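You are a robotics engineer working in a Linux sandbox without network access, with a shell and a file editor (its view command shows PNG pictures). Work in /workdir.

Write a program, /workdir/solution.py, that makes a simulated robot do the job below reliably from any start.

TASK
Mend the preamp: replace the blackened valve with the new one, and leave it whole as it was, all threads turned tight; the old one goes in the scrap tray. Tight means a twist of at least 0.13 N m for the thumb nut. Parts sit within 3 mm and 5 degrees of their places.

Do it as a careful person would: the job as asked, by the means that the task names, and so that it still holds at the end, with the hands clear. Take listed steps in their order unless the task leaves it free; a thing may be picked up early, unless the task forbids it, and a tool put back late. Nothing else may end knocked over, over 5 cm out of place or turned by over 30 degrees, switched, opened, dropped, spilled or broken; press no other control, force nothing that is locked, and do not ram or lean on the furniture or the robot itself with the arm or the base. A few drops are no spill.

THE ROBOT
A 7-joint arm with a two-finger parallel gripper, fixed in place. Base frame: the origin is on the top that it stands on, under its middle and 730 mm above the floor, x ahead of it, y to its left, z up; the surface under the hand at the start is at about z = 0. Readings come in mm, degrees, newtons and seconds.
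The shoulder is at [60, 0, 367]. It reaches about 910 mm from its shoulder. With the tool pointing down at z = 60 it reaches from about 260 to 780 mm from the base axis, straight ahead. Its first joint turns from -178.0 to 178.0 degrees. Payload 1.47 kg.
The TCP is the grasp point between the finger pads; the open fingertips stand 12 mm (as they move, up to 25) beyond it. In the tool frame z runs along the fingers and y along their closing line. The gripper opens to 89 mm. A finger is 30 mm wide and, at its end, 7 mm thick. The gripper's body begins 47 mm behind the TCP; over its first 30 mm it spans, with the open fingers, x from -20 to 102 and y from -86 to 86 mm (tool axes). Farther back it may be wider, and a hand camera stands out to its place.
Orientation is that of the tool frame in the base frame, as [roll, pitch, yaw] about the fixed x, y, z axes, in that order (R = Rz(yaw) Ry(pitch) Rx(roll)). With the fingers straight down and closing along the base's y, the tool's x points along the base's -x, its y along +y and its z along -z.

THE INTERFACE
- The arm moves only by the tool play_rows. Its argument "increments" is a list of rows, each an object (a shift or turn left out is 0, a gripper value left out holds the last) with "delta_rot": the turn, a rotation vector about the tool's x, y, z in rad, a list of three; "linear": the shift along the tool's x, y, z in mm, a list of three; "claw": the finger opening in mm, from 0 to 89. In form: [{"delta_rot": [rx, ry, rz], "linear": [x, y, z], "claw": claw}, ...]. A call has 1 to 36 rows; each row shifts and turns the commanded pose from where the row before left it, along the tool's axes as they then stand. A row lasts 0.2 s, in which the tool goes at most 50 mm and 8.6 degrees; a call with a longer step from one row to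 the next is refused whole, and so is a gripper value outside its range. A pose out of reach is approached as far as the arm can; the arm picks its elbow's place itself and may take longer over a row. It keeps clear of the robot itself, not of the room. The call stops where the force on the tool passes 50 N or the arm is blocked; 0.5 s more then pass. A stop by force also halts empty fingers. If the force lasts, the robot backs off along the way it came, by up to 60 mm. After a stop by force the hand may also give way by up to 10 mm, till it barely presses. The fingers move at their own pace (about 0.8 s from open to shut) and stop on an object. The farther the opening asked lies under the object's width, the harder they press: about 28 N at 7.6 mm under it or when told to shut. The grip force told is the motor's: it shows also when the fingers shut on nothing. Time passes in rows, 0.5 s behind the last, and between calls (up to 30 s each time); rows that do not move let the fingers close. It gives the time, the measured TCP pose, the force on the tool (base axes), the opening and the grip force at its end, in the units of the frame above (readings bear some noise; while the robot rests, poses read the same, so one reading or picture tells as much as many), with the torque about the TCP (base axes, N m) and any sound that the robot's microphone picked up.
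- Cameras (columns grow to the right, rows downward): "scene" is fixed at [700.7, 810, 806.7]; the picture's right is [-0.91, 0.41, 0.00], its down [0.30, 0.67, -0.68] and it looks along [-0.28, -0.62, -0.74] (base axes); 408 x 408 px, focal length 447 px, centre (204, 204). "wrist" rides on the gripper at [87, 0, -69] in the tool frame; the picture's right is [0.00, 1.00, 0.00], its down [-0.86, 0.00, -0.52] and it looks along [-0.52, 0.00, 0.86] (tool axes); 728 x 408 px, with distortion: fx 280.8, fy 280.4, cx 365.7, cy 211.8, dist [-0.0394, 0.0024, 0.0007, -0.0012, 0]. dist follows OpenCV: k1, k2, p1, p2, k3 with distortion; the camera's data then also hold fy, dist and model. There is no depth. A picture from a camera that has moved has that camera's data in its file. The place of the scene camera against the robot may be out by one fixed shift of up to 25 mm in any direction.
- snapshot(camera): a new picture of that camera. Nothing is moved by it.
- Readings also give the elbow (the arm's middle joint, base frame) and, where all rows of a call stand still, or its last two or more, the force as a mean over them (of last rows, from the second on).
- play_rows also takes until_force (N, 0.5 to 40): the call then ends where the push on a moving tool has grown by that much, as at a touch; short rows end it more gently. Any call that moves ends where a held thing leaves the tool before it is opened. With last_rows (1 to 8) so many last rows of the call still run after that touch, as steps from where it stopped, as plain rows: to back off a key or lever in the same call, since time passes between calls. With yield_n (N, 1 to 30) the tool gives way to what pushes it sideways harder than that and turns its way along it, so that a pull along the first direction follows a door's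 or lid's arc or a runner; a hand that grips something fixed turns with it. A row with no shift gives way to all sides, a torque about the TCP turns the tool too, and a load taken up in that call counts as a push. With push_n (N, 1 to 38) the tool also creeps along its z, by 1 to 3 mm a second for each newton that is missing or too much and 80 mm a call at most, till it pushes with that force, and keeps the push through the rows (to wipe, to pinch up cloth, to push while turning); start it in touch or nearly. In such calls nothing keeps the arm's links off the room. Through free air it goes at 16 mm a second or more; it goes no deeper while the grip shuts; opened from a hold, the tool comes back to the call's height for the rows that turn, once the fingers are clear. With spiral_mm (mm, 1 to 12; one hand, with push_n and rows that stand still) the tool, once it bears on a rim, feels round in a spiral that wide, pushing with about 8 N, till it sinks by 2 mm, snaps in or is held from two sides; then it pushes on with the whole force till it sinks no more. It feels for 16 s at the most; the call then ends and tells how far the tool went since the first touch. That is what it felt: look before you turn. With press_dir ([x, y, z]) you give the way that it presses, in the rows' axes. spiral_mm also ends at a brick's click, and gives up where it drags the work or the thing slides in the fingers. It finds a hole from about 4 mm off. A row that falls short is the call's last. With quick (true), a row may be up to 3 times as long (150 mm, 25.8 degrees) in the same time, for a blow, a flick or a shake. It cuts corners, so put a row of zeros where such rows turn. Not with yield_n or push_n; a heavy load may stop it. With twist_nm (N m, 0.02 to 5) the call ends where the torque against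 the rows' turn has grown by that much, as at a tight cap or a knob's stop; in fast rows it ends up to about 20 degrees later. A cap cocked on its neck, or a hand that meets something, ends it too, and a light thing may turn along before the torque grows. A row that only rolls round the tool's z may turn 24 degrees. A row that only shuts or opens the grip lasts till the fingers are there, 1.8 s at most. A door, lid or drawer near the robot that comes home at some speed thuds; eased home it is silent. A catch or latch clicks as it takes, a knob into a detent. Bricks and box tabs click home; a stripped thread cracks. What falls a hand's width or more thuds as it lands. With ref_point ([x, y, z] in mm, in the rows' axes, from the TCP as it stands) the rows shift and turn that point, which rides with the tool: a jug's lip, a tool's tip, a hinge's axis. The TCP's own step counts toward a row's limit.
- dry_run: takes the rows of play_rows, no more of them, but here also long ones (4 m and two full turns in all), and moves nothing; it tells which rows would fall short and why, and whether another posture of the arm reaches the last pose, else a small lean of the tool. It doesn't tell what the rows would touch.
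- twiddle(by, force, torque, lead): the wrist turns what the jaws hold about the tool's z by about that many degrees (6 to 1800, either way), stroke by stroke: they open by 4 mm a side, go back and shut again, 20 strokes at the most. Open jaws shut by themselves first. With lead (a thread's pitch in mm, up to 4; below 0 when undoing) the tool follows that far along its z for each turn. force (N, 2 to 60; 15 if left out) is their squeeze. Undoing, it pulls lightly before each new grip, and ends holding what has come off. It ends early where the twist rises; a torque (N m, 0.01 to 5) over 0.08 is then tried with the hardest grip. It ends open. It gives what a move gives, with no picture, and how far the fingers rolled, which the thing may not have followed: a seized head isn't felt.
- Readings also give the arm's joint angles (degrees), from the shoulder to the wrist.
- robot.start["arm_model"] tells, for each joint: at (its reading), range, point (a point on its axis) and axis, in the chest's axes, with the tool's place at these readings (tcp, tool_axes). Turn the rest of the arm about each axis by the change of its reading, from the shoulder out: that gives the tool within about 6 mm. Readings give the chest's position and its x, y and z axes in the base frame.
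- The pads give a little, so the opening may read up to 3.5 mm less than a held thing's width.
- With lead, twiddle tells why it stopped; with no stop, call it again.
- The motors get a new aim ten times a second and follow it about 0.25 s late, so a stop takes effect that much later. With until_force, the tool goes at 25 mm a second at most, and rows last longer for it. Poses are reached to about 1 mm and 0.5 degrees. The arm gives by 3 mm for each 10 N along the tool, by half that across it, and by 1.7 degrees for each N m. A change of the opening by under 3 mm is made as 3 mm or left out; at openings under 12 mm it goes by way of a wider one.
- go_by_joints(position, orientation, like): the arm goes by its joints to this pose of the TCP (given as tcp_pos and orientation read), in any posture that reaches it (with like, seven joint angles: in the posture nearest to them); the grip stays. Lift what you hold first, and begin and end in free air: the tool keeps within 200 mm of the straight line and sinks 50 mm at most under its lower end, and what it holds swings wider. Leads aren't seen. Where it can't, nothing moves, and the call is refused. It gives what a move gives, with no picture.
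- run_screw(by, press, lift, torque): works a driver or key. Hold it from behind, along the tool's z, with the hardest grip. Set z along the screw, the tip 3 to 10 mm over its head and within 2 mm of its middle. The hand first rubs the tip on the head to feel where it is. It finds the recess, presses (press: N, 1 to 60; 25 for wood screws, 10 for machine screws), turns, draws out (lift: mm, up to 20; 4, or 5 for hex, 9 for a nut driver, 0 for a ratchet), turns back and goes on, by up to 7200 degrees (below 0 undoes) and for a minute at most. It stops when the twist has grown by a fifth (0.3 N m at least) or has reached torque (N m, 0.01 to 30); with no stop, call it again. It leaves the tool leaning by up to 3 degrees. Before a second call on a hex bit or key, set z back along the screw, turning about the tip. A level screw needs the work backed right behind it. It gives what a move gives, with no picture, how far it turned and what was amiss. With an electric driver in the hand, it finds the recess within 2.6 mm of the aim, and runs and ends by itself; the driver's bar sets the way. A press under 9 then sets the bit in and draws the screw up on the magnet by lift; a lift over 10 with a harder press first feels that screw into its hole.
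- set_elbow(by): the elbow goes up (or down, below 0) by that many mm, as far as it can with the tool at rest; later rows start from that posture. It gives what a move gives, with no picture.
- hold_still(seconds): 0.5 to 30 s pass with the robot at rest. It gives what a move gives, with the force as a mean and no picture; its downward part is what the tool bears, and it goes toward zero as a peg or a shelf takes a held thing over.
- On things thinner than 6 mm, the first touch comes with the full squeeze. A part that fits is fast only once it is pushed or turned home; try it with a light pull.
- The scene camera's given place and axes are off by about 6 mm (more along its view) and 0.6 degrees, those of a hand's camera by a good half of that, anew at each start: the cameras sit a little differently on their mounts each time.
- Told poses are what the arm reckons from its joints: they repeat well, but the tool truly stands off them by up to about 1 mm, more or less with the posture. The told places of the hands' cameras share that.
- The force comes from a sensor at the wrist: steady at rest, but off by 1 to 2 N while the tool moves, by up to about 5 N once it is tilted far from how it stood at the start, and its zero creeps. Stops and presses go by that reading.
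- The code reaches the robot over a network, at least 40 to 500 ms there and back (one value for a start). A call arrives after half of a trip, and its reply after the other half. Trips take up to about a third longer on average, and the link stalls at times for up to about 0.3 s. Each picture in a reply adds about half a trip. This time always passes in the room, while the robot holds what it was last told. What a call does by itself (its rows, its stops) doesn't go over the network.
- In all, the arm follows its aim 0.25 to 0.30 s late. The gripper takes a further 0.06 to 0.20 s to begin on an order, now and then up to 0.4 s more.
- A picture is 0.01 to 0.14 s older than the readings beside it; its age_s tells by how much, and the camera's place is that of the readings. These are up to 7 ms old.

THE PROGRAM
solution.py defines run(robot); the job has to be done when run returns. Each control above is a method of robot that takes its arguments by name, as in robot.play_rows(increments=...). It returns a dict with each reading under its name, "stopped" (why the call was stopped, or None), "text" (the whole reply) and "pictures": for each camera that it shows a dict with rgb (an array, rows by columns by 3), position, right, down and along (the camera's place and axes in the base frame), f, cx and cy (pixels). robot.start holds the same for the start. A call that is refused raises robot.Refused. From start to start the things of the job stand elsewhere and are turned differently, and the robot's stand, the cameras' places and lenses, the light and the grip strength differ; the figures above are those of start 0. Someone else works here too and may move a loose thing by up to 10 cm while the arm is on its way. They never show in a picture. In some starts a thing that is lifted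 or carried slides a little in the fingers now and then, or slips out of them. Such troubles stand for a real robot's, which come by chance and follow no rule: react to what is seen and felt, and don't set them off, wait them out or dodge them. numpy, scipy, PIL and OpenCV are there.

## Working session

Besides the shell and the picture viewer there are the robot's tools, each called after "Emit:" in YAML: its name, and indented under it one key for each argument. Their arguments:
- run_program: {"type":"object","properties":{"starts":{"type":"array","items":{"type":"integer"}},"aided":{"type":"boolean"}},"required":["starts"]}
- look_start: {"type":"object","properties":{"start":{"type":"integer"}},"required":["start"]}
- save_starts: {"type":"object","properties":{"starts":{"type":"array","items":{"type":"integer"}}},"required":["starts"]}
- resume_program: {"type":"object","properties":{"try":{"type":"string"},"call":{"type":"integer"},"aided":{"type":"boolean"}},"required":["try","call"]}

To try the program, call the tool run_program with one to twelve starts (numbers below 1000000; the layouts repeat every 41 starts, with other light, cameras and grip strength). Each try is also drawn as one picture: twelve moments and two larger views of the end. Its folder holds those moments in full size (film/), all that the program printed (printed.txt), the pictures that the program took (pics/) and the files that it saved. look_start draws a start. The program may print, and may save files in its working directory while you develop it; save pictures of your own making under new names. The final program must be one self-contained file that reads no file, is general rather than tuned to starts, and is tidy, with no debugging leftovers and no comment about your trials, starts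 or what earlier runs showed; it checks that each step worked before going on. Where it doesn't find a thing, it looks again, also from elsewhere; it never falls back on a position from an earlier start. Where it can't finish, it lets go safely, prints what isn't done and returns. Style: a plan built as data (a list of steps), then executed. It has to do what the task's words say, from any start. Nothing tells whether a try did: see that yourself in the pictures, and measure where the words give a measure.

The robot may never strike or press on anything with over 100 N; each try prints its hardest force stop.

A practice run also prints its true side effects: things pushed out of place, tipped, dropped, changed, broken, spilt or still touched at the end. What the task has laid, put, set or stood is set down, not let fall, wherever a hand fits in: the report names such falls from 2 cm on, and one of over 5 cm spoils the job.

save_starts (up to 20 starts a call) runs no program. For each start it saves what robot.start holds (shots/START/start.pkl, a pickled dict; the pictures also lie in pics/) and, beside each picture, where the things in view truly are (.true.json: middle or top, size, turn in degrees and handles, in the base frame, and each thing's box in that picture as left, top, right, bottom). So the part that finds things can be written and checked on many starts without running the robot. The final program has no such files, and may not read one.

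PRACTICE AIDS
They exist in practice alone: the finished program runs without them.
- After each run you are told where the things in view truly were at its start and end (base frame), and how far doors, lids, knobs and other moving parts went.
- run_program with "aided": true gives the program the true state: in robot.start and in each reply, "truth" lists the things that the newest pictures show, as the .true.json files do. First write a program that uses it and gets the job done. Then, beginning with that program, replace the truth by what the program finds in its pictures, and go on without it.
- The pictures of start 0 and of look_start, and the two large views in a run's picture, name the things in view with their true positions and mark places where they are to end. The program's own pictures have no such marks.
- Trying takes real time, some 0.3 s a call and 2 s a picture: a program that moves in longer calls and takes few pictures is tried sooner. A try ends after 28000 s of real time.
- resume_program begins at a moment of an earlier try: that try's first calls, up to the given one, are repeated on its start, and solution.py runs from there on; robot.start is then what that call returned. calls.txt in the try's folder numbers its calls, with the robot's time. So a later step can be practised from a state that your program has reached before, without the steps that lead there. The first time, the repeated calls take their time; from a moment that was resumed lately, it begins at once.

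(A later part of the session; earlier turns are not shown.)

```bash
cd /workdir; cat > dev/xlib.py <<'E'
import numpy as np, cv2, pickle, json
from scipy.spatial.transform import Rotation as Rot
def unit(v): v=np.asarray(v,float); return v/np.linalg.norm(v)
def Rz(d): return Rot.from_euler('z',d,degrees=True).as_matrix()
def Ry(d): return Rot.from_euler('y',d,degrees=True).as_matrix()
def Rx(d): return Rot.from_euler('x',d,degrees=True).as_matrix()
def down(az):
    "tool x toward azimuth az"
    x=np.array([np.cos(np.radians(az)),np.sin(np.radians(az)),0]); z=np.array([0,0,-1.]); return np.c_[x,np.cross(z,x),z]
class A:
    def __init__(s,robot):
        s.r=robot; s.take(robot.start); s.n=0; s.truth=[]; s.seen(robot.start); s.log=[]
    def seen(s,o):
        t=o.get('truth')
        if t is not None: s.rawtruth=t
    def take(s,o):
        s.o=o; s.p=np.array(o['tcp_pos'],float); s.R=Rot.from_euler('xyz',o['orientation'],degrees=True).as_matrix(); return o
    def show(s,tag=''):
        o=s.o; print(tag,'t',o['t'],'p',o['tcp_pos'],'o',o['orientation'],'F',o['wrist_force'],'M',o['moment'],'gap',o['finger_gap'],o['grasp_force'],'q',o['joint angles'],'STOP' if o['stopped'] else '',o['stopped'] or '')
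    def rows(s,p,R,step=40,rstep=8,claw=None):
        p0,R0=s.p,s.R
        rv=Rot.from_matrix(R0.T@R).as_rotvec()
        n=int(max(1,np.ceil(np.linalg.norm(p-p0)/step),np.ceil(np.degrees(np.linalg.norm(rv))/rstep)))
        out=[]
        for i in range(n):
            Ri=R0@Rot.from_rotvec(rv*i/n).as_matrix()
            r={'linear':(Ri.T@(p-p0)/n).tolist(),'delta_rot':(rv/n).tolist()}
            if claw is not None: r['claw']=claw
            out.append(r)
        return out
    def move(s,p,R=None,step=40,rstep=8,claw=None,**kw):
        p=np.array(p,float); R=s.R if R is None else R
        rows=s.rows(p,R,step,rstep,claw)
        for k in range(0,len(rows),36):
            o=s.take(s.r.play_rows(increments=rows[k:k+36],**kw))
            if o['stopped']: break
        return o
    def joints(s,p,R,like=None):
        kw={} if like is None else {'like':list(like)}
        return s.take(s.r.go_by_joints(position=[float(x) for x in p],orientation=Rot.from_matrix(R).as_euler('xyz',degrees=True).tolist(),**kw))
    def claw(s,c,n=1):
        return s.take(s.r.play_rows(increments=[{'claw':c}]*n))
    def snap(s,cam='wrist',tag=''):
        o=s.r.snapshot(camera=cam); s.seen(o)
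        s.log.append((tag,o)); s.n+=1
        return o['pictures'][cam]
    def save(s): pickle.dump(s.log,open('log.pkl','wb'))
    def lookpose(s,target,az,elev,dist):
        "camera at azimuth az, elevation elev from target; camera side of tool up/outward"
        a=-np.array([np.cos(np.radians(elev))*np.cos(np.radians(az)),np.cos(np.radians(elev))*np.sin(np.radians(az)),np.sin(np.radians(elev))])
        return a
E
cat dev/xlib.py > solution.py; cat >> solution.py <<'E'
def run(robot):
    a=A(robot); print(robot.start.get('truth'))
    a.show()
    o=a.move([450,350,300]); print(o.keys(), o['text'], o['pictures'].keys())
    a.snap(tag='a'); print(a.log[-1][1].keys(), a.log[-1][1]['text'])
    # guard along -114; the front is at azimuth 156
    R=down(156)
    a.move([538,379,200],R); a.show(); a.snap()
    a.move([538,379,135],R); a.show(); a.snap()
    a.move([480,405,150],R); a.show(); a.snap()
    a.move([470,410,100],R@Ry(-30)); a.show(); a.snap()
    a.move([450,400,200],R); a.show()
    a.move([405,238,200],down(212)); a.show()
    a.move([405,238,60],down(212)); a.show(); a.snap()
    a.move([405,238,30],down(212)); a.show(); a.snap()
    a.move([405,238,60],down(122)); a.show(); a.snap()
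    a.move([405,238,60],down(212)); a.show()
    a.move([405,238,60],down(302)); a.show(); a.snap()
    a.move([405,238,200],down(212)); a.show()
    a.move([600,150,220],down(135)); a.show(); a.snap()
    a.move([660,60,180],down(135)@Ry(-20)); a.show(); a.snap()
    a.move([700,230,150],down(180)); a.show(); a.snap()
    a.save()
E
```

```text
(no output)
```

Emit:
run_program:
  starts: [0]
  aided: true

```text
start 0: the program ran to its end; ended at 37 s after 28 calls; force stops 0; side effects: none; picture: runs/005_start0/film.png
truly, at the start (base frame, mm): valve preamp middle [554.0, 371.0, 58.0], turned -114.0 degrees; valve guard middle [538.0, 379.0, 100.0], turned -114.0 degrees; valve middle [550.0, 406.0, 61.0], turned -114.0 degrees; valve middle [405.0, 238.0, 15.0], turned 122.0 degrees; thumb nut middle [570.0, 454.0, 112.0], turned -114.0 degrees; thumb nut middle [505.0, 304.0, 112.0], turned -114.0 degrees; blackened valve middle [526.0, 351.0, 61.0], turned -114.0 degrees; scrap tray top [498.0, 67.0, 4.0], turned 67.0 degrees
truly, at the end (base frame, mm): valve preamp middle [554.0, 371.0, 58.0], turned -114.0 degrees; valve guard middle [538.0, 379.0, 100.0], turned -114.0 degrees; valve middle [550.0, 406.0, 61.0], turned -114.0 degrees; valve middle [405.0, 238.0, 15.0], turned 122.0 degrees; thumb nut middle [570.0, 454.0, 112.0], turned -114.0 degrees; thumb nut middle [505.0, 304.0, 112.0], turned -114.0 degrees; blackened valve middle [526.0, 351.0, 61.0], turned -114.0 degrees; scrap tray top [498.0, 67.0, 4.0], turned 67.0 degrees; valve block middle [716.0, 225.0, 10.0], turned -135.0 degrees; preamp leaflet middle [726.0, -43.0, 133.0], turned -129.0 degrees; scrap tray middle [498.0, 67.0, 13.0], turned 67.0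 degrees
0, 0.0], [0.0, 1.0, 0.0], [0.0, 0.0, 1.0]] dict_keys([])
dict_keys(['stopped', 'text', 'taken', 'truth', 'pictures']) taken
 t 3.7 p [537.9, 378.9, 200.6] o [179.8, 0.1, 155.8] F [0.4, -0.1, 0.6] M [0.02, 0.04, 0.0] gap 88.7 0.0 q [44.5, 34.4, -7.5, 90.8, 5.2, 54.9, -120.5]  
 t 5.4 p [537.4, 379.1, 134.8] o [180.0, -0.2, 156.0] F [0.2, -0.2, -0.2] M [0.02, 0.02, 0.01] gap 88.7 0.1 q [43.3, 40.5, -6.0, 92.3, 5.5, 47.6, -120.9]  
 t 6.9 p [480.0, 403.9, 149.4] o [-179.9, 0.4, 156.2] F [-0.3, -0.1, -0.1] M [0.03, -0.05, 0.01] gap 88.7 0.0 q [48.6, 34.2, -5.2, 100.3, 3.5, 45.6, -114.4]  
 t 9.0 p [470.0, 410.6, 100.3] o [-179.8, 29.9, 155.9] F [0.5, -0.3, -0.2] M [0.04, 0.06, 0.02] gap 88.7 0.1 q [77.9, 42.5, -28.2, 107.8, -21.9, 30.5, -80.1]  
 t 11.0 p [449.6, 400.1, 199.8] o [179.9, -0.1, 156.2] F [0.4, -0.4, -0.1] M [0.04, 0.05, 0.01] gap 88.7 0.0 q [52.5, 25.2, -7.6, 105.4, 4.5, 49.6, -113.5]  
 t 14.6 p [405.0, 237.4, 200.4] o [-179.8, 0.0, -147.9] F [0.4, 0.3, -0.3] M [-0.04, 0.07, 0.0] gap 88.7 0.1 q [-50.3, 33.9, 87.6, 134.8, -44.3, 53.1, -145.0]  
 t 16.2 p [404.8, 239.1, 59.6] o [179.8, 0.1, -148.1] F [0.3, 0.2, 0.2] M [-0.03, 0.03, 0.0] gap 88.7 0.0 q [-25.2, 44.1, 54.3, 132.8, -66.0, 38.0, -131.6]  
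 t 17.5 p [404.9, 237.4, 29.5] o [-179.9, -0.2, -148.0] F [0.2, -0.1, 0.0] M [0.0, 0.02, 0.01] gap 88.7 0.1 q [-21.2, 47.8, 49.0, 130.7, -70.8, 36.5, -128.7]  
 t 21.0 p [405.4, 238.0, 59.9] o [179.9, 0.0, 121.8] F [-0.1, -0.1, 0.1] M [0.02, 0.0, 0.0] gap 88.7 0.0 q [-15.3, 36.0, 44.0, 134.3, -55.3, 29.8, -47.7]  
 t 24.6 p [405.3, 238.3, 60.6] o [179.7, 0.1, -147.9] F [0.2, -0.3, 0.1] M [0.06, 0.02, 0.01] gap 88.7 0.1 q [-26.5, 44.9, 55.4, 132.8, -66.9, 38.9, -131.6]  
 t 26.9 p [405.4, 237.8, 60.1] o [179.9, -0.1, -97.6] F [0.3, 0.2, 0.1] M [-0.01, 0.04, 0.01] gap 88.7 0.1 q [-41.5, 74.1, 74.2, 131.1, -87.8, 68.0, -175.4]  
 t 29.4 p [405.0, 238.3, 200.3] o [-180.0, 0.3, -148.3] F [-0.1, -0.2, -0.3] M [0.04, -0.01, 0.0] gap 88.7 0.1 q [-49.1, 63.5, 94.7, 132.2, -67.2, 75.5, -130.4]  
 t 32.4 p [600.1, 150.8, 219.6] o [-179.6, 0.1, 135.3] F [0.4, -0.3, 0.1] M [0.05, 0.05, 0.0] gap 88.7 0.1 q [-41.3, 58.3, 79.0, 99.2, -59.6, 76.3, -84.4]  
 t 34.1 p [659.9, 60.0, 179.8] o [179.8, 19.6, 134.7] F [0.4, 0.0, 0.3] M [0.01, 0.06, -0.01] gap 88.7 0.0 q [-42.5, 55.7, 69.2, 101.9, -78.8, 67.8, -80.5]  
 t 36.9 p [699.6, 230.0, 149.2] o [-179.7, 0.2, -179.7] F [0.0, -0.1, -0.1] M [0.02, 0.0, 0.0] gap 88.7 0.0 q [-12.4, 75.2, 70.1, 61.9, -67.6, 80.3, -135.3]
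```

```bash
cd /workdir; ls -R runs/005_start0 | head -80; head -c 3000 runs/005_start0/printed.txt; cat runs/005_start0/calls.txt | cut -c1-200 | head -8
```

```text
runs/005_start0:
calls.txt
film
film.png
log.pkl
pics
printed.txt
solution.py

runs/005_start0/film:
00_0s.png
01_5s.png
02_5s.png
03_11s.png
04_16s.png
05_16s.png
06_21s.png
07_21s.png
08_27s.png
09_32s.png
10_32s.png
11_37s.png

runs/005_start0/pics:
000_scene.json
000_scene.png
000_wrist.json
000_wrist.png
002_wrist.json
002_wrist.png
004_wrist.json
004_wrist.png
007_wrist.json
007_wrist.png
009_wrist.json
009_wrist.png
011_wrist.json
011_wrist.png
017_wrist.json
017_wrist.png
019_wrist.json
019_wrist.png
021_wrist.json
021_wrist.png
026_wrist.json
026_wrist.png
030_wrist.json
030_wrist.png
032_wrist.json
032_wrist.png
034_wrist.json
034_wrist.png
[{'name': 'valve preamp', 'centre': [554.0, 371.0, 58.0], 'size': [196.0, 110.0, 115.0], 'yaw': -114.0, 'tilt': 0, 'foot_top_z': [0.0, 115.0]}, {'name': 'valve guard', 'centre': [538.0, 379.0, 100.0], 'size': [192.0, 44.0, 10.0], 'yaw': -114.0, 'tilt': 0, 'foot_top_z': [95.0, 106.0]}, {'name': 'valve', 'centre': [550.0, 406.0, 61.0], 'size': [30.0, 30.0, 74.0], 'yaw': -114.0, 'tilt': 0, 'foot_top_z': [24.0, 98.0]}, {'name': 'valve', 'centre': [405.0, 238.0, 15.0], 'size': [30.0, 30.0, 74.0], 'yaw': 122.0, 'tilt': 92, 'foot_top_z': [-4.0, 33.0]}, {'name': 'thumb nut', 'centre': [570.0, 454.0, 112.0], 'size': [20.0, 19.0, 13.0], 'yaw': -114.0, 'tilt': 0, 'foot_top_z': [105.0, 118.0]}, {'name': 'thumb nut', 'centre': [505.0, 304.0, 112.0], 'size': [20.0, 19.0, 13.0], 'yaw': -114.0, 'tilt': 0, 'foot_top_z': [105.0, 118.0]}, {'name': 'blackened valve', 'centre': [526.0, 351.0, 61.0], 'size': [30.0, 30.0, 74.0], 'yaw': -114.0, 'tilt': 0, 'foot_top_z': [24.0, 98.0]},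 {'name': 'scrap tray', 'top': [498.0, 67.0, 4.0], 'size': [84.0, 129.0], 'yaw': 67.0}]
 t 0.0 p [237.7, 416.9, 331.9] o [-180.0, 0.0, -180.0] F [0.0, 0.0, 0.0] M [0.0, 0.0, 0.0] gap 88.7 0.1 q [59.0, -3.2, 7.8, 119.7, 0.5, 63.5, -113.4]  
dict_keys(['stopped', 'text', 't', 'tcp_pos', 'orientation', 'wrist_force', 'moment', 'finger_gap', 'grasp_force', 'joint angles', 'elbow', "joints allow a turn about the tool's z of", 'chest position', 'chest axes', 'truth', 'pictures']) t: 1.9
tcp_pos: [451.1, 349.6, 299.9]
orientation: [-180.0, -0.1, -180.0]
wrist_force: [0.2, 0.0, -0.1]
moment: [0.01, 0.02, 0.0]
finger_gap: 88.7
grasp_force: 0.1
joint angles: [44.1, 11.8, -2.5, 106.9, 0.7, 61.5, -138.7]
elbow: [141.9, 76.1, 642.9]
joints allow a turn about the tool's z of: [320.0, -40.0]
chest position: [-0.0, -0.0, 367.1]
chest axes: [[1.0, 0.0, 0.0], [0.0, 1.0, 0.0], [0.0, 0.0, 1.0]] dict_keys([])
dict_keys(['stopped', 'text', 'taken', 'truth', 'pictures']) taken
 t 3.7 p [537.9, 378.9, 200.6] o [179.8, 0.1, 155.8] F [0.4, -0.1, 0.6] M [0.02, 0.04, 0.0] gap 88.7 0.0 q [44.5, 34.4, -7.5, 90.8, 5.2, 54.9, -120.5]  
 t 5.4 p [537.4, 379.1, 134.8] o [180.0, -0.2, 156.0] F [0.2, -0.2, -0.2] M [0.02, 0.02, 0.01] gap 88.7 0.1 q [43.3, 40.5, -6.0, 92.3, 5.5, 47.6, -120.9]  
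 t 6.9 p [480.0, 403.9, 149.4] o [-179.9, 0.4, 156.2] F [-0.3, -0.1, -0.1] M [0.03, -0.05, 0.01] gap 88.7 0.0 q [48.6, 34.2, -5.2, 100.3, 3.5, 45.6, -114.4]  
 t 9.0 p [470.0, 410.6, 100.3] o [-179.8, 29.9, 155.9] F [0.5, -0.3, -0.2] M [0.04, 0.06, 0.02] gap 88.7 0.1 q [77.9, 42.5, -28.2, 107.8, -21.9, 30.5, -80.1]  
 t 11.0 p [449.6, 400.1, 199.8] o [179.9, -0.1, 156.2] F [0.4, -0.4, -0.1] M [0.04, 0.05, 0.01] gap 88.7 0.0 q [52.5, 25.2, -7.6, 105.4, 4.5, 49.6, -113.5]  
 t 14.6 p [405.0, 237.4, 200.4] o [-179.8, 0.0, -147.9] F [0.4, 0.3, -0.3] M [-0.04, 0.07, 0.0] gap 88.7 0.1 q [-50.3, 33.9, 87.6, 134.8, -44.3, 53.1, -145.0]  
 t 16.2 p [404.8, 239.1, 59.6] o [179.8, 0.1, -148.1] F [0.3, 0.2, 0.2] M [-0.03, 0.03, 0.0] gap 88.7 0.0 q [-1 1.9 s play_rows
2 2.1 s snapshot
3 3.7 s play_rows
4 4.0 s snapshot
5 5.4 s play_rows
6 5.6 s snapshot
7 6.9 s play_rows
8 7.2 s snapshot
```

```bash
cd /workdir; cat > dev/tile.py <<'E'
import sys,numpy as np
from PIL import Image, ImageDraw
# tile.py out cols scale [crop=x0,y0,x1,y1] files
out,cols,sc=sys.argv[1],int(sys.argv[2]),float(sys.argv[3]); fs=sys.argv[4:]
crop=None
if fs[0].startswith('crop='): crop=tuple(map(int,fs[0][5:].split(','))); fs=fs[1:]
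ims=[]
for f in fs:
    im=Image.open(f).convert('RGB')
    if crop: im=im.crop(crop)
    im=im.resize((int(im.width*sc),int(im.height*sc)),Image.LANCZOS)
    ImageDraw.Draw(im).text((3,3),'/'.join(f.split('/')[-3:]).replace('pics/','').replace('_wrist.png',''),fill=(255,255,0)); ims.append(im)
w=max(i.width for i in ims);h=max(i.height for i in ims)
rows=-(-len(ims)//cols)
O=Image.new('RGB',(w*cols,h*rows))
for k,im in enumerate(ims): O.paste(im,(k%cols*w,k//cols*h))
O.save(out)
E
P=runs/005_start0/pics; python3 dev/tile.py dev/t.png 2 1.25 $P/{004,007,009,011,017,019}_wrist.png;  python3 dev/tile.py dev/t2.png 2 1.25 $P/{021,026,030,032,034}_wrist.png
```

```text
(no output)
```

View /workdir/dev/t.png

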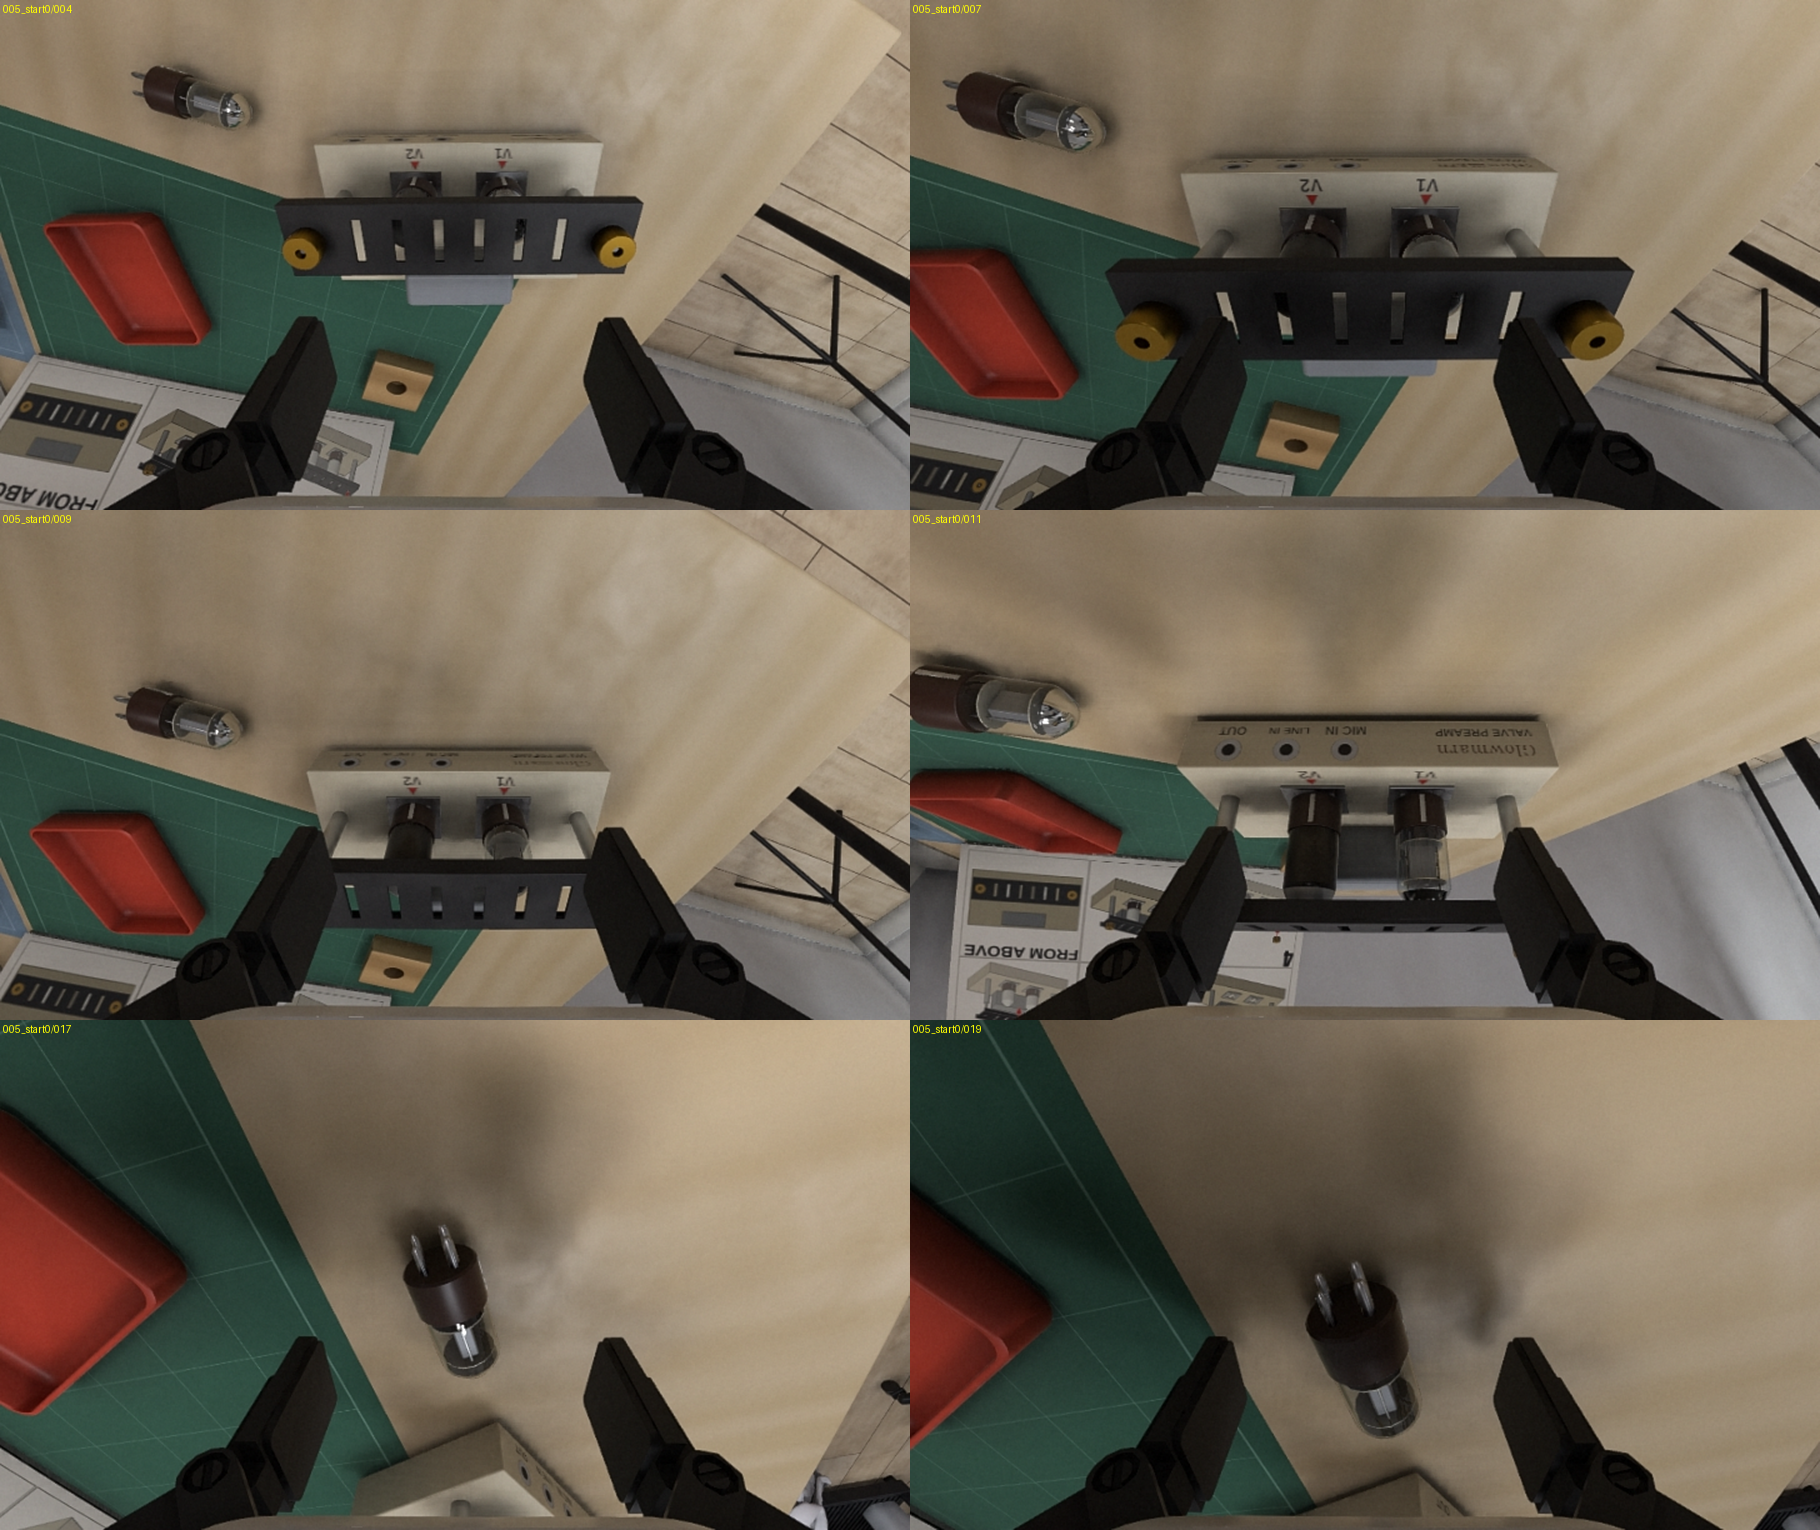

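View /workdir/dev/t2.png

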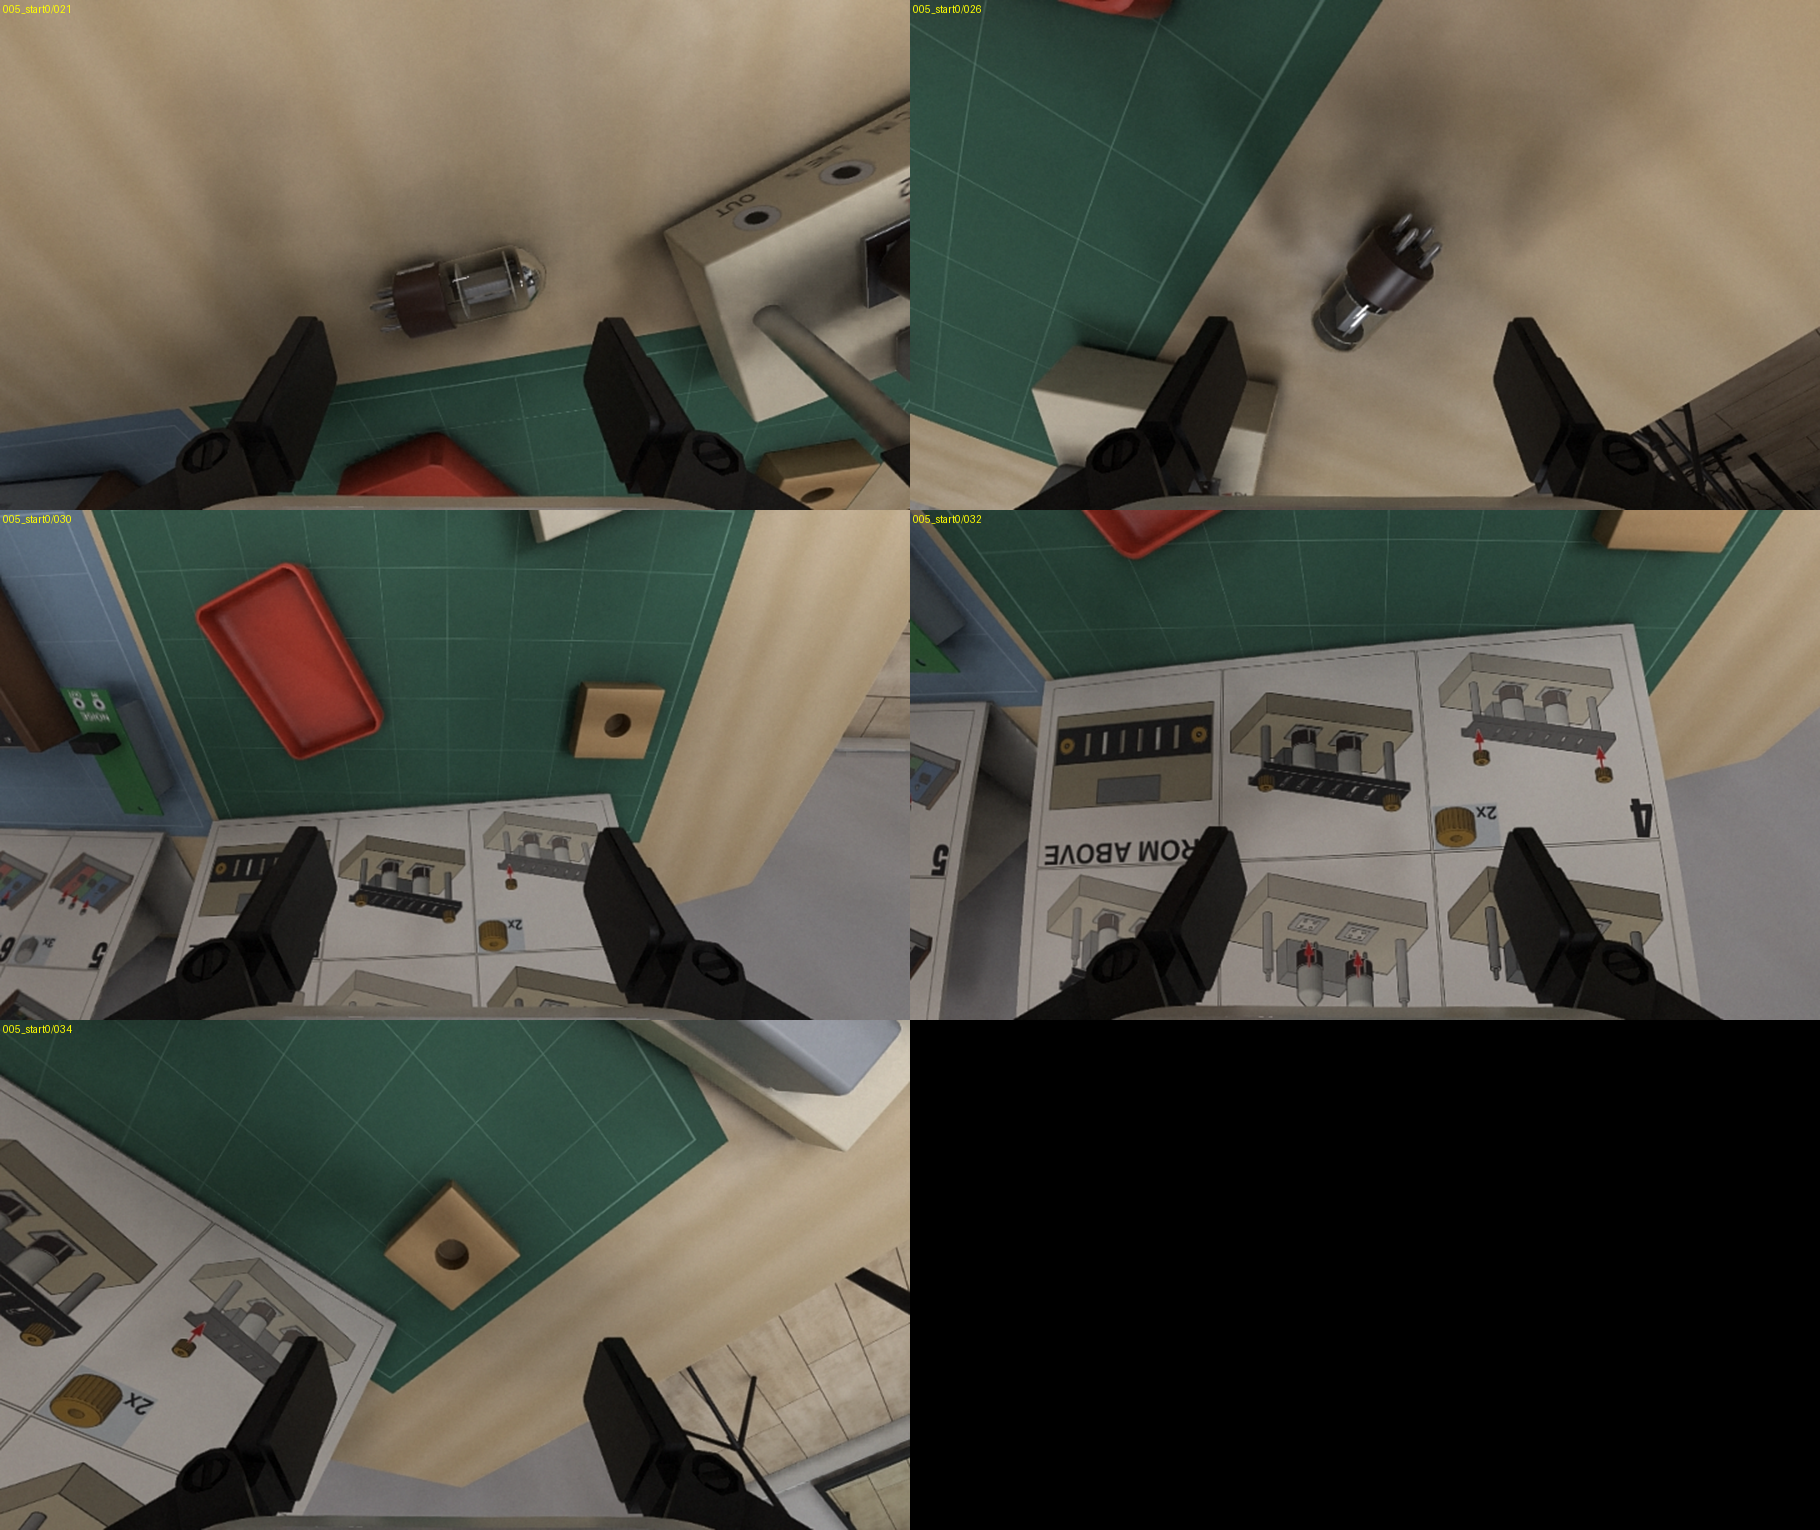

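```bash
cd /workdir; cat dev/xlib.py > solution.py; cat >> solution.py <<'E'
def run(robot):
    a=A(robot)
    R=down(156)
    a.move([500,350,250],R); a.show()
    for k in range(2):
        a.take(robot.play_rows(increments=[{}])); a.show('zero')
    for k in range(4):
        a.take(robot.play_rows(increments=[{'linear':[0.3,0,0]}])); a.show('x.3')
    for k in range(3):
        a.take(robot.play_rows(increments=[{'linear':[0,2,0]}])); a.show('y2')
    a.take(robot.hold_still(seconds=1)); a.show('hold')
    for k in range(4):
        a.move([500,350,250],R); a.show('corr')
    for k in range(4):
        a.move([520,370,200],R); a.show('corr2')
    print(robot.dry_run(increments=[{'linear':[-600,0,0]}]))
    for c in (60,40,30,20,10,0):
        a.claw(c); a.show('claw'); a.snap(tag=f'claw{c}')
    a.claw(50)
    a.move([505,304,170],R); a.move([505,304,170],R); a.snap()
    a.move([505,304,132],R); a.move([505,304,132],R); a.show(); a.snap()
    a.claw(28); a.show(); a.snap()
    o=a.take(robot.twiddle(by=-1800,lead=-1.0)); print(o['text']); a.snap()
    a.save()
E
```

```text
(no output)
```

Emit:
run_program:
  starts: [0]
  aided: true

```text
start 0: the program ran to its end; ended at 116 s after 43 calls; force stops 0; side effects: none; picture: runs/006_start0/film.png
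truly, at the start (base frame, mm): valve preamp middle [554.0, 371.0, 58.0], turned -114.0 degrees; valve guard middle [538.0, 379.0, 100.0], turned -114.0 degrees; valve middle [550.0, 406.0, 61.0], turned -114.0 degrees; valve middle [405.0, 238.0, 15.0], turned 122.0 degrees; thumb nut middle [570.0, 454.0, 112.0], turned -114.0 degrees; thumb nut middle [505.0, 304.0, 112.0], turned -114.0 degrees; blackened valve middle [526.0, 351.0, 61.0], turned -114.0 degrees; scrap tray top [498.0, 67.0, 4.0], turned 67.0 degrees
truly, at the end (base frame, mm): valve preamp middle [554.0, 371.0, 58.0], turned -114.0 degrees; valve guard middle [538.0, 379.0, 100.0], turned -114.0 degrees; valve middle [550.0, 406.0, 61.0], turned -114.0 degrees; valve middle [405.0, 238.0, 15.0], turned 122.0 degrees; thumb nut middle [570.0, 454.0, 112.0], turned -114.0 degrees; thumb nut middle [505.0, 304.0, 114.0], turned 137.0 degrees; blackened valve middle [525.0, 351.0, 61.0], turned -114.0 degrees; scrap tray top [498.0, 67.0, 4.0], turned 67.0 degrees; valve block middle [716.0, 225.0, 10.0], turned -135.0 degrees; scrap tray middle [498.0, 67.0, 13.0], turned 67.0 degrees; preamp leaflet middle [726.0, -43.0, 133.0], turned -129.0 degrees; noise module middle [424.0, -109.0, 26.0], turned -138.0 degrees
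: 'thumb nut', 'centre': [570.0, 454.0, 112.0], 'size': [20.0, 19.0, 13.0], 'yaw': -114.0, 'tilt': 0, 'foot_top_z': [105.0, 118.0]}, {'name': 'thumb nut', 'centre': [505.0, 304.0, 112.0], 'size': [20.0, 19.0, 13.0], 'yaw': -114.0, 'tilt': 0, 'foot_top_z': [105.0, 118.0]}, {'name': 'blackened valve', 'centre': [526.0, 351.0, 61.0], 'size': [30.0, 30.0, 74.0], 'yaw': -114.0, 'tilt': 0, 'foot_top_z': [24.0, 98.0]}, {'name': 'scrap tray', 'top': [498.0, 67.0, 4.0], 'size': [84.0, 129.0], 'yaw': 67.0}, {'name': 'valve block', 'centre': [716.0, 225.0, 10.0], 'size': [64.0, 64.0, 20.0], 'yaw': -135.0, 'tilt': 0, 'foot_top_z': [0.0, 20.0]}, {'name': 'scrap tray', 'centre': [498.0, 67.0, 13.0], 'size': [90.0, 135.0, 25.0], 'yaw': 67.0, 'tilt': 0, 'foot_top_z': [0.0, 25.0]}], 'pictures': {}}
claw t 23.7 p [520.1, 370.0, 199.5] o [179.6, -0.1, 155.8] F [-0.2, -0.3, 0.0] M [0.04, -0.04, 0.0] gap 60.1 0.2 q [43.0, 30.6, -5.0, 97.0, 3.5, 52.2, -119.3]  
claw t 25.4 p [520.0, 369.9, 200.4] o [179.6, -0.1, 155.8] F [-0.2, -0.1, -0.3] M [0.02, -0.03, 0.0] gap 40.0 0.1 q [42.9, 30.5, -5.0, 97.0, 3.5, 52.3, -119.3]  
claw t 27.0 p [520.0, 369.9, 200.3] o [179.6, -0.1, 155.8] F [-0.1, -0.1, -0.1] M [0.03, -0.02, 0.0] gap 30.1 0.1 q [42.9, 30.5, -5.0, 97.0, 3.5, 52.3, -119.3]  
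claw t 28.7 p [520.0, 369.9, 200.3] o [179.6, -0.1, 155.8] F [-0.1, -0.1, -0.2] M [0.01, -0.02, 0.01] gap 20.1 0.0 q [42.9, 30.5, -5.0, 97.0, 3.5, 52.3, -119.3]  
claw t 30.4 p [520.0, 369.9, 200.2] o [179.6, -0.1, 155.8] F [-0.1, -0.1, -0.2] M [0.02, -0.02, 0.01] gap 9.9 0.1 q [42.9, 30.5, -5.0, 97.0, 3.5, 52.3, -119.3]  
claw t 31.9 p [520.0, 369.9, 200.2] o [179.6, -0.1, 155.8] F [0.0, -0.1, -0.3] M [0.01, -0.01, 0.01] gap 0.0 22.9 q [42.9, 30.5, -5.0, 97.0, 3.5, 52.3, -119.3]  
 t 38.2 p [503.6, 302.8, 130.4] o [179.9, 0.0, 155.8] F [-0.1, 0.1, -0.1] M [0.01, 0.0, 0.0] gap 50.5 0.1 q [38.5, 29.0, -4.4, 112.8, 3.5, 38.2, -123.9]  
 t 39.9 p [503.9, 303.0, 130.7] o [179.8, 0.1, 155.8] F [-0.1, 0.1, -0.2] M [0.0, -0.01, -0.01] gap 28.5 0.1 q [38.5, 29.0, -4.4, 112.8, 3.5, 38.2, -123.9]  
t: 115.1
tcp_pos: [505.5, 303.0, 133.0]
orientation: [-179.7, -0.2, -133.5]
wrist_force: [0.1, -0.4, 0.0]
mean force: [0.03, -0.33, 0.08]
moment: [0.06, 0.01, 0.01]
finger_gap: 30.7
grasp_force: 0.1
joint angles: [-4.2, 37.9, 42.2, 110.2, -35.6, 45.9, -168.6]
elbow: [273.0, 19.8, 574.8]
chest position: [-0.0, -0.0, 367.1]
chest axes: [[1.0, 0.0, 0.0], [0.0, 1.0, 0.0], [0.0, 0.0, 1.0]]
fingers rolled: -970.0
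strokes: 6
```

```bash
cd /workdir; cut -c1-330 runs/006_start0/printed.txt | head -22; P=runs/006_start0/pics; ls $P | grep png | tr '\n' ' '; python3 dev/tile.py dev/t.png 4 1.3 crop=200,150,530,408 $(ls $P/*_wrist.png | tail -n 10 | grep -v xx | sed -n '1p;3p;4p;6,10p')
```

```text
 t 3.0 p [499.7, 350.0, 250.5] o [-179.8, -0.1, 155.8] F [-0.2, -0.1, -0.2] M [0.01, -0.03, 0.01] gap 88.7 0.1 q [41.6, 21.8, -3.5, 101.3, 1.6, 57.2, -118.4]  
zero t 4.8 p [499.9, 349.9, 250.5] o [-179.8, -0.1, 155.8] F [-0.2, -0.2, -0.2] M [0.02, -0.03, 0.0] gap 88.7 0.1 q [41.5, 21.8, -3.5, 101.2, 1.6, 57.2, -118.4]  
zero t 5.7 p [499.8, 349.9, 250.5] o [-179.8, -0.1, 155.8] F [-0.2, -0.2, -0.2] M [0.02, -0.03, 0.01] gap 88.7 0.0 q [41.5, 21.8, -3.5, 101.2, 1.6, 57.2, -118.4]  
x.3 t 6.7 p [499.9, 349.9, 250.6] o [-179.8, -0.1, 155.8] F [-0.1, -0.1, -0.3] M [0.02, -0.02, 0.01] gap 88.7 0.0 q [41.5, 21.8, -3.5, 101.2, 1.6, 57.2, -118.4]  
x.3 t 7.6 p [499.8, 349.9, 250.6] o [-179.8, -0.1, 155.8] F [0.0, 0.0, -0.1] M [0.0, 0.0, 0.01] gap 88.7 0.0 q [41.5, 21.8, -3.5, 101.2, 1.6, 57.2, -118.4]  
x.3 t 8.6 p [499.8, 349.9, 250.6] o [-179.8, -0.1, 155.8] F [-0.1, -0.2, -0.2] M [0.02, -0.01, 0.0] gap 88.7 0.1 q [41.5, 21.8, -3.5, 101.2, 1.6, 57.2, -118.4]  
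x.3 t 9.5 p [498.8, 350.5, 250.5] o [-179.8, -0.1, 155.8] F [0.2, -0.4, 0.0] M [0.07, 0.03, 0.01] gap 88.7 0.0 q [41.6, 21.8, -3.4, 101.4, 1.6, 57.1, -118.3]  
y2 t 10.4 p [499.8, 352.1, 250.6] o [-179.9, -0.1, 155.8] F [0.1, -0.4, -0.1] M [0.05, 0.01, 0.01] gap 88.7 0.2 q [41.6, 22.1, -3.4, 100.9, 1.6, 57.2, -118.2]  
y2 t 11.4 p [500.4, 353.9, 250.2] o [-179.8, -0.1, 155.8] F [-0.1, -0.4, -0.1] M [0.05, -0.01, 0.01] gap 88.7 0.1 q [41.7, 22.4, -3.3, 100.4, 1.6, 57.4, -118.1]  
y2 t 12.4 p [501.3, 355.8, 250.1] o [-179.8, -0.1, 155.8] F [0.1, -0.3, -0.1] M [0.05, 0.01, 0.0] gap 88.7 0.1 q [41.7, 22.8, -3.3, 99.9, 1.6, 57.6, -118.0]  
hold t 14.1 p [501.3, 355.7, 250.2] o [-179.8, -0.1, 155.8] F [0.2, -0.2, -0.2] M [0.04, 0.03, 0.0] gap 88.7 0.0 q [41.7, 22.8, -3.3, 100.0, 1.6, 57.5, -118.0]  
corr t 15.1 p [499.7, 349.9, 249.8] o [179.7, -0.2, 156.4] F [-0.3, 0.0, -0.1] M [0.01, -0.04, 0.0] gap 88.7 0.0 q [41.2, 21.6, -3.2, 101.8, 1.8, 56.5, -119.1]  
corr t 16.0 p [500.1, 349.8, 250.4] o [-179.8, 0.4, 155.8] F [0.0, 0.1, 0.1] M [-0.01, 0.0, 0.01] gap 88.7 0.2 q [41.6, 21.8, -3.4, 101.5, 1.1, 56.8, -117.9]  
corr t 17.0 p [500.3, 349.6, 250.4] o [-179.9, -0.1, 155.8] F [0.2, 0.1, 0.1] M [-0.01, 0.02, 0.0] gap 88.7 0.0 q [41.3, 21.9, -3.3, 101.2, 1.5, 57.1, -118.4]  
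corr t 17.9 p [500.2, 350.3, 249.0] o [179.7, -0.1, 156.3] F [-0.2, -0.1, 0.0] M [0.02, -0.02, 0.01] gap 88.7 0.1 q [41.2, 21.8, -3.2, 101.6, 1.7, 56.4, -119.0]  
corr2 t 19.2 p [519.6, 369.8, 200.0] o [-179.8, -0.1, 155.8] F [-0.1, -0.3, -0.3] M [0.04, -0.02, 0.01] gap 88.7 0.0 q [43.2, 30.8, -5.2, 96.4, 3.4, 53.1, -119.1]  
corr2 t 20.1 p [520.2, 370.7, 200.5] o [-179.9, -0.1, 155.8] F [0.4, -0.2, 0.0] M [0.04, 0.06, 0.01] gap 88.7 0.0 q [43.2, 30.9, -5.2, 96.2, 3.3, 53.1, -119.0]  
corr2 t 21.1 p [520.2, 369.7, 199.7] o [-179.9, 0.4, 156.3] F [0.1, 0.0, 0.1] M [0.0, 0.01, 0.0] gap 88.7 0.1 q [43.3, 30.7, -5.3, 96.7, 2.9, 52.6, -119.2]  
corr2 t 22.1 p [520.2, 369.9, 199.7] o [179.6, -0.1, 156.3] F [-0.1, -0.2, 0.0] M [0.02, -0.02, -0.01] gap 88.7 0.1 q [42.9, 30.5, -4.9, 97.0, 3.5, 52.2, -119.8]  
{'stopped': None, 'text': 'would fall short: row 1 (row 1: the arm is stretched; short by 375.0 mm and 0.0 degrees; no clear posture reaches the last pose from here)', 'would fall short': 'row 1 (row 1: the arm is stretched; short by 375.0 mm and 0.0 degrees; no clear posture reaches the last pose from here)', 'truth': [{'name':
claw t 23.7 p [520.1, 370.0, 199.5] o [179.6, -0.1, 155.8] F [-0.2, -0.3, 0.0] M [0.04, -0.04, 0.0] gap 60.1 0.2 q [43.0, 30.6, -5.0, 97.0, 3.5, 52.2, -119.3]  
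claw t 25.4 p [520.0, 369.9, 200.4] o [179.6, -0.1, 155.8] F [-0.2, -0.1, -0.3] M [0.02, -0.03, 0.0] gap 40.0 0.1 q [42.9, 30.5, -5.0, 97.0, 3.5, 52.3, -119.3]  
000_scene.png 000_wrist.png 026_wrist.png 028_wrist.png 030_wrist.png 033_wrist.png 035_wrist.png 037_wrist.png 042_wrist.png 045_wrist.png 048_wrist.png 051_wrist.png 
```

View /workdir/dev/t.png

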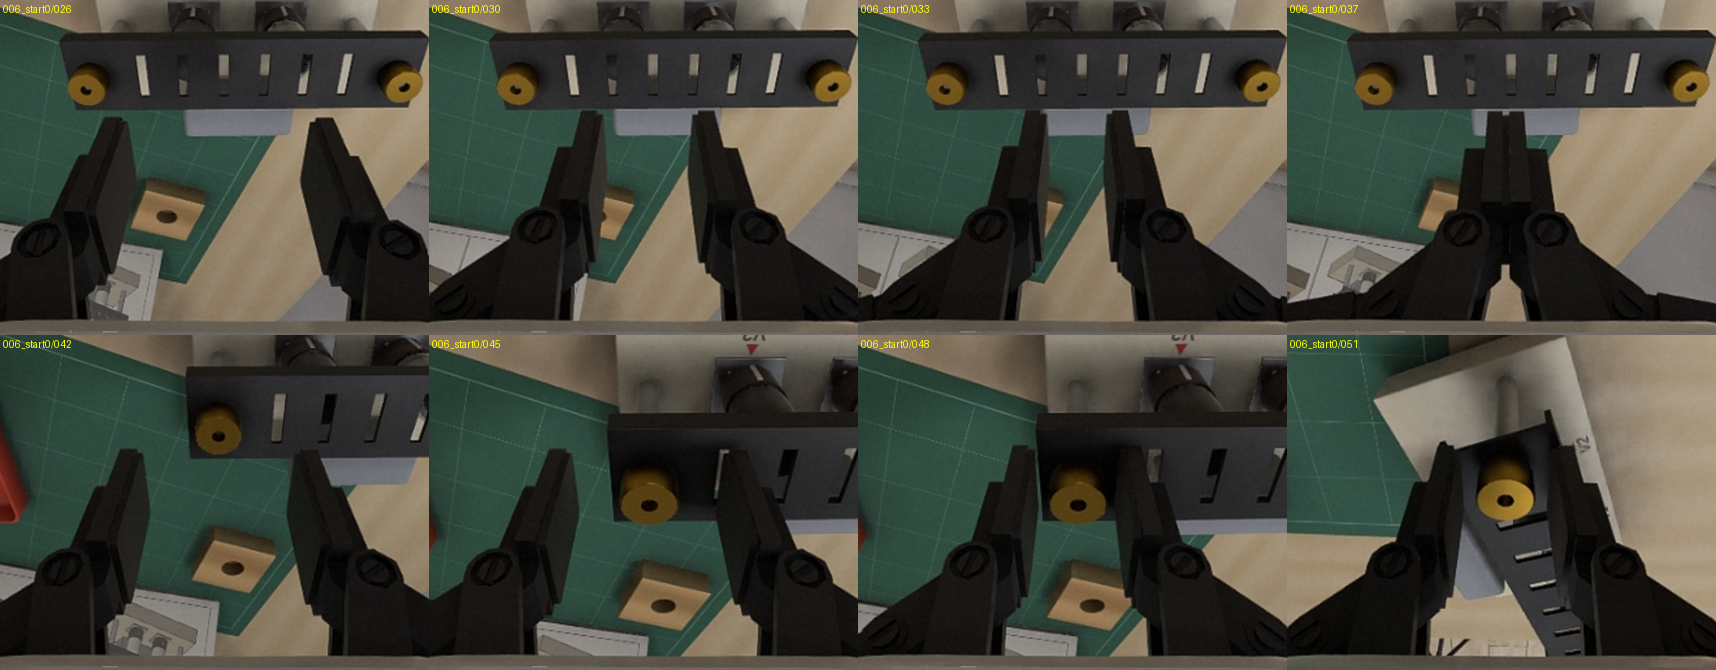

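```bash
cd /workdir; cat >> dev/xlib.py <<'E'
class B(A):
    "tracks the commanded pose"
    def __init__(s,robot):
        super().__init__(robot); s.sync()
    def sync(s): s.cp,s.cR=s.p.copy(),s.R.copy()
    def move(s,p,R=None,step=40,rstep=8,claw=None,tail=0,**kw):
        p=np.array(p,float); R=s.cR if R is None else R
        s.p,s.R=s.cp,s.cR
        rows=s.rows(p,R,step,rstep,claw)+[{}]*tail
        for k in range(0,len(rows),36):
            o=s.take(s.r.play_rows(increments=rows[k:k+36],**kw))
            if o['stopped']: s.sync(); return o
        s.cp,s.cR=p,R
        return o
    def joints(s,p,R,like=None):
        o=super().joints(p,R,like); s.cp,s.cR=np.array(p,float),R; return o
    def err(s,tag=''):
        print(tag,'e',np.round(s.p-s.cp,1),np.round(np.degrees(Rot.from_matrix(s.R@s.cR.T).as_rotvec()),2),s.o['joint angles'],s.o['t'])
E
cat dev/xlib.py > solution.py; cat >> solution.py <<'E'
def run(robot):
    a=B(robot)
    R=down(156)
    P=np.array([505,304,200.])
    a.joints(P,R); a.err('joints')
    for d in ([0,0,10],[0,0,10],[0,0,10],[0,0,4],[0,0,4],[0,0,-10],[0,0,-10],[10,0,0],[10,0,0],[-10,0,0],[-10,0,0],[0,10,0],[0,10,0],[0,-10,0],[0,-10,0],[0,0,40],[0,0,40]):
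        a.move(P+d); a.move(P); a.err(str(d))
    for d in ([0,0,40],[0,10,0],[0,-10,0],[10,0,0],[-10,0,0]):
        a.move(P+d); a.move(P,step=3); a.err('slow'+str(d))
    for k in range(8):
        a.move(P+[0,0.4*k,8]); a.move(P+[0,0.4*k,0]); a.err('shift')
    for k in range(8):
        a.move(P+[0.4*k,0,8]); a.move(P+[0.4*k,0,0]); a.err('shiftx')
    for k in range(3):
        a.joints(P+[0,0,30],R); a.joints(P,R); a.err('joints')
    a.joints(P+[1,0,0],R); a.err('joints small')
    a.joints(P+[1,0.5,0],R); a.err('joints small')
E
```

```text
(no output)
```

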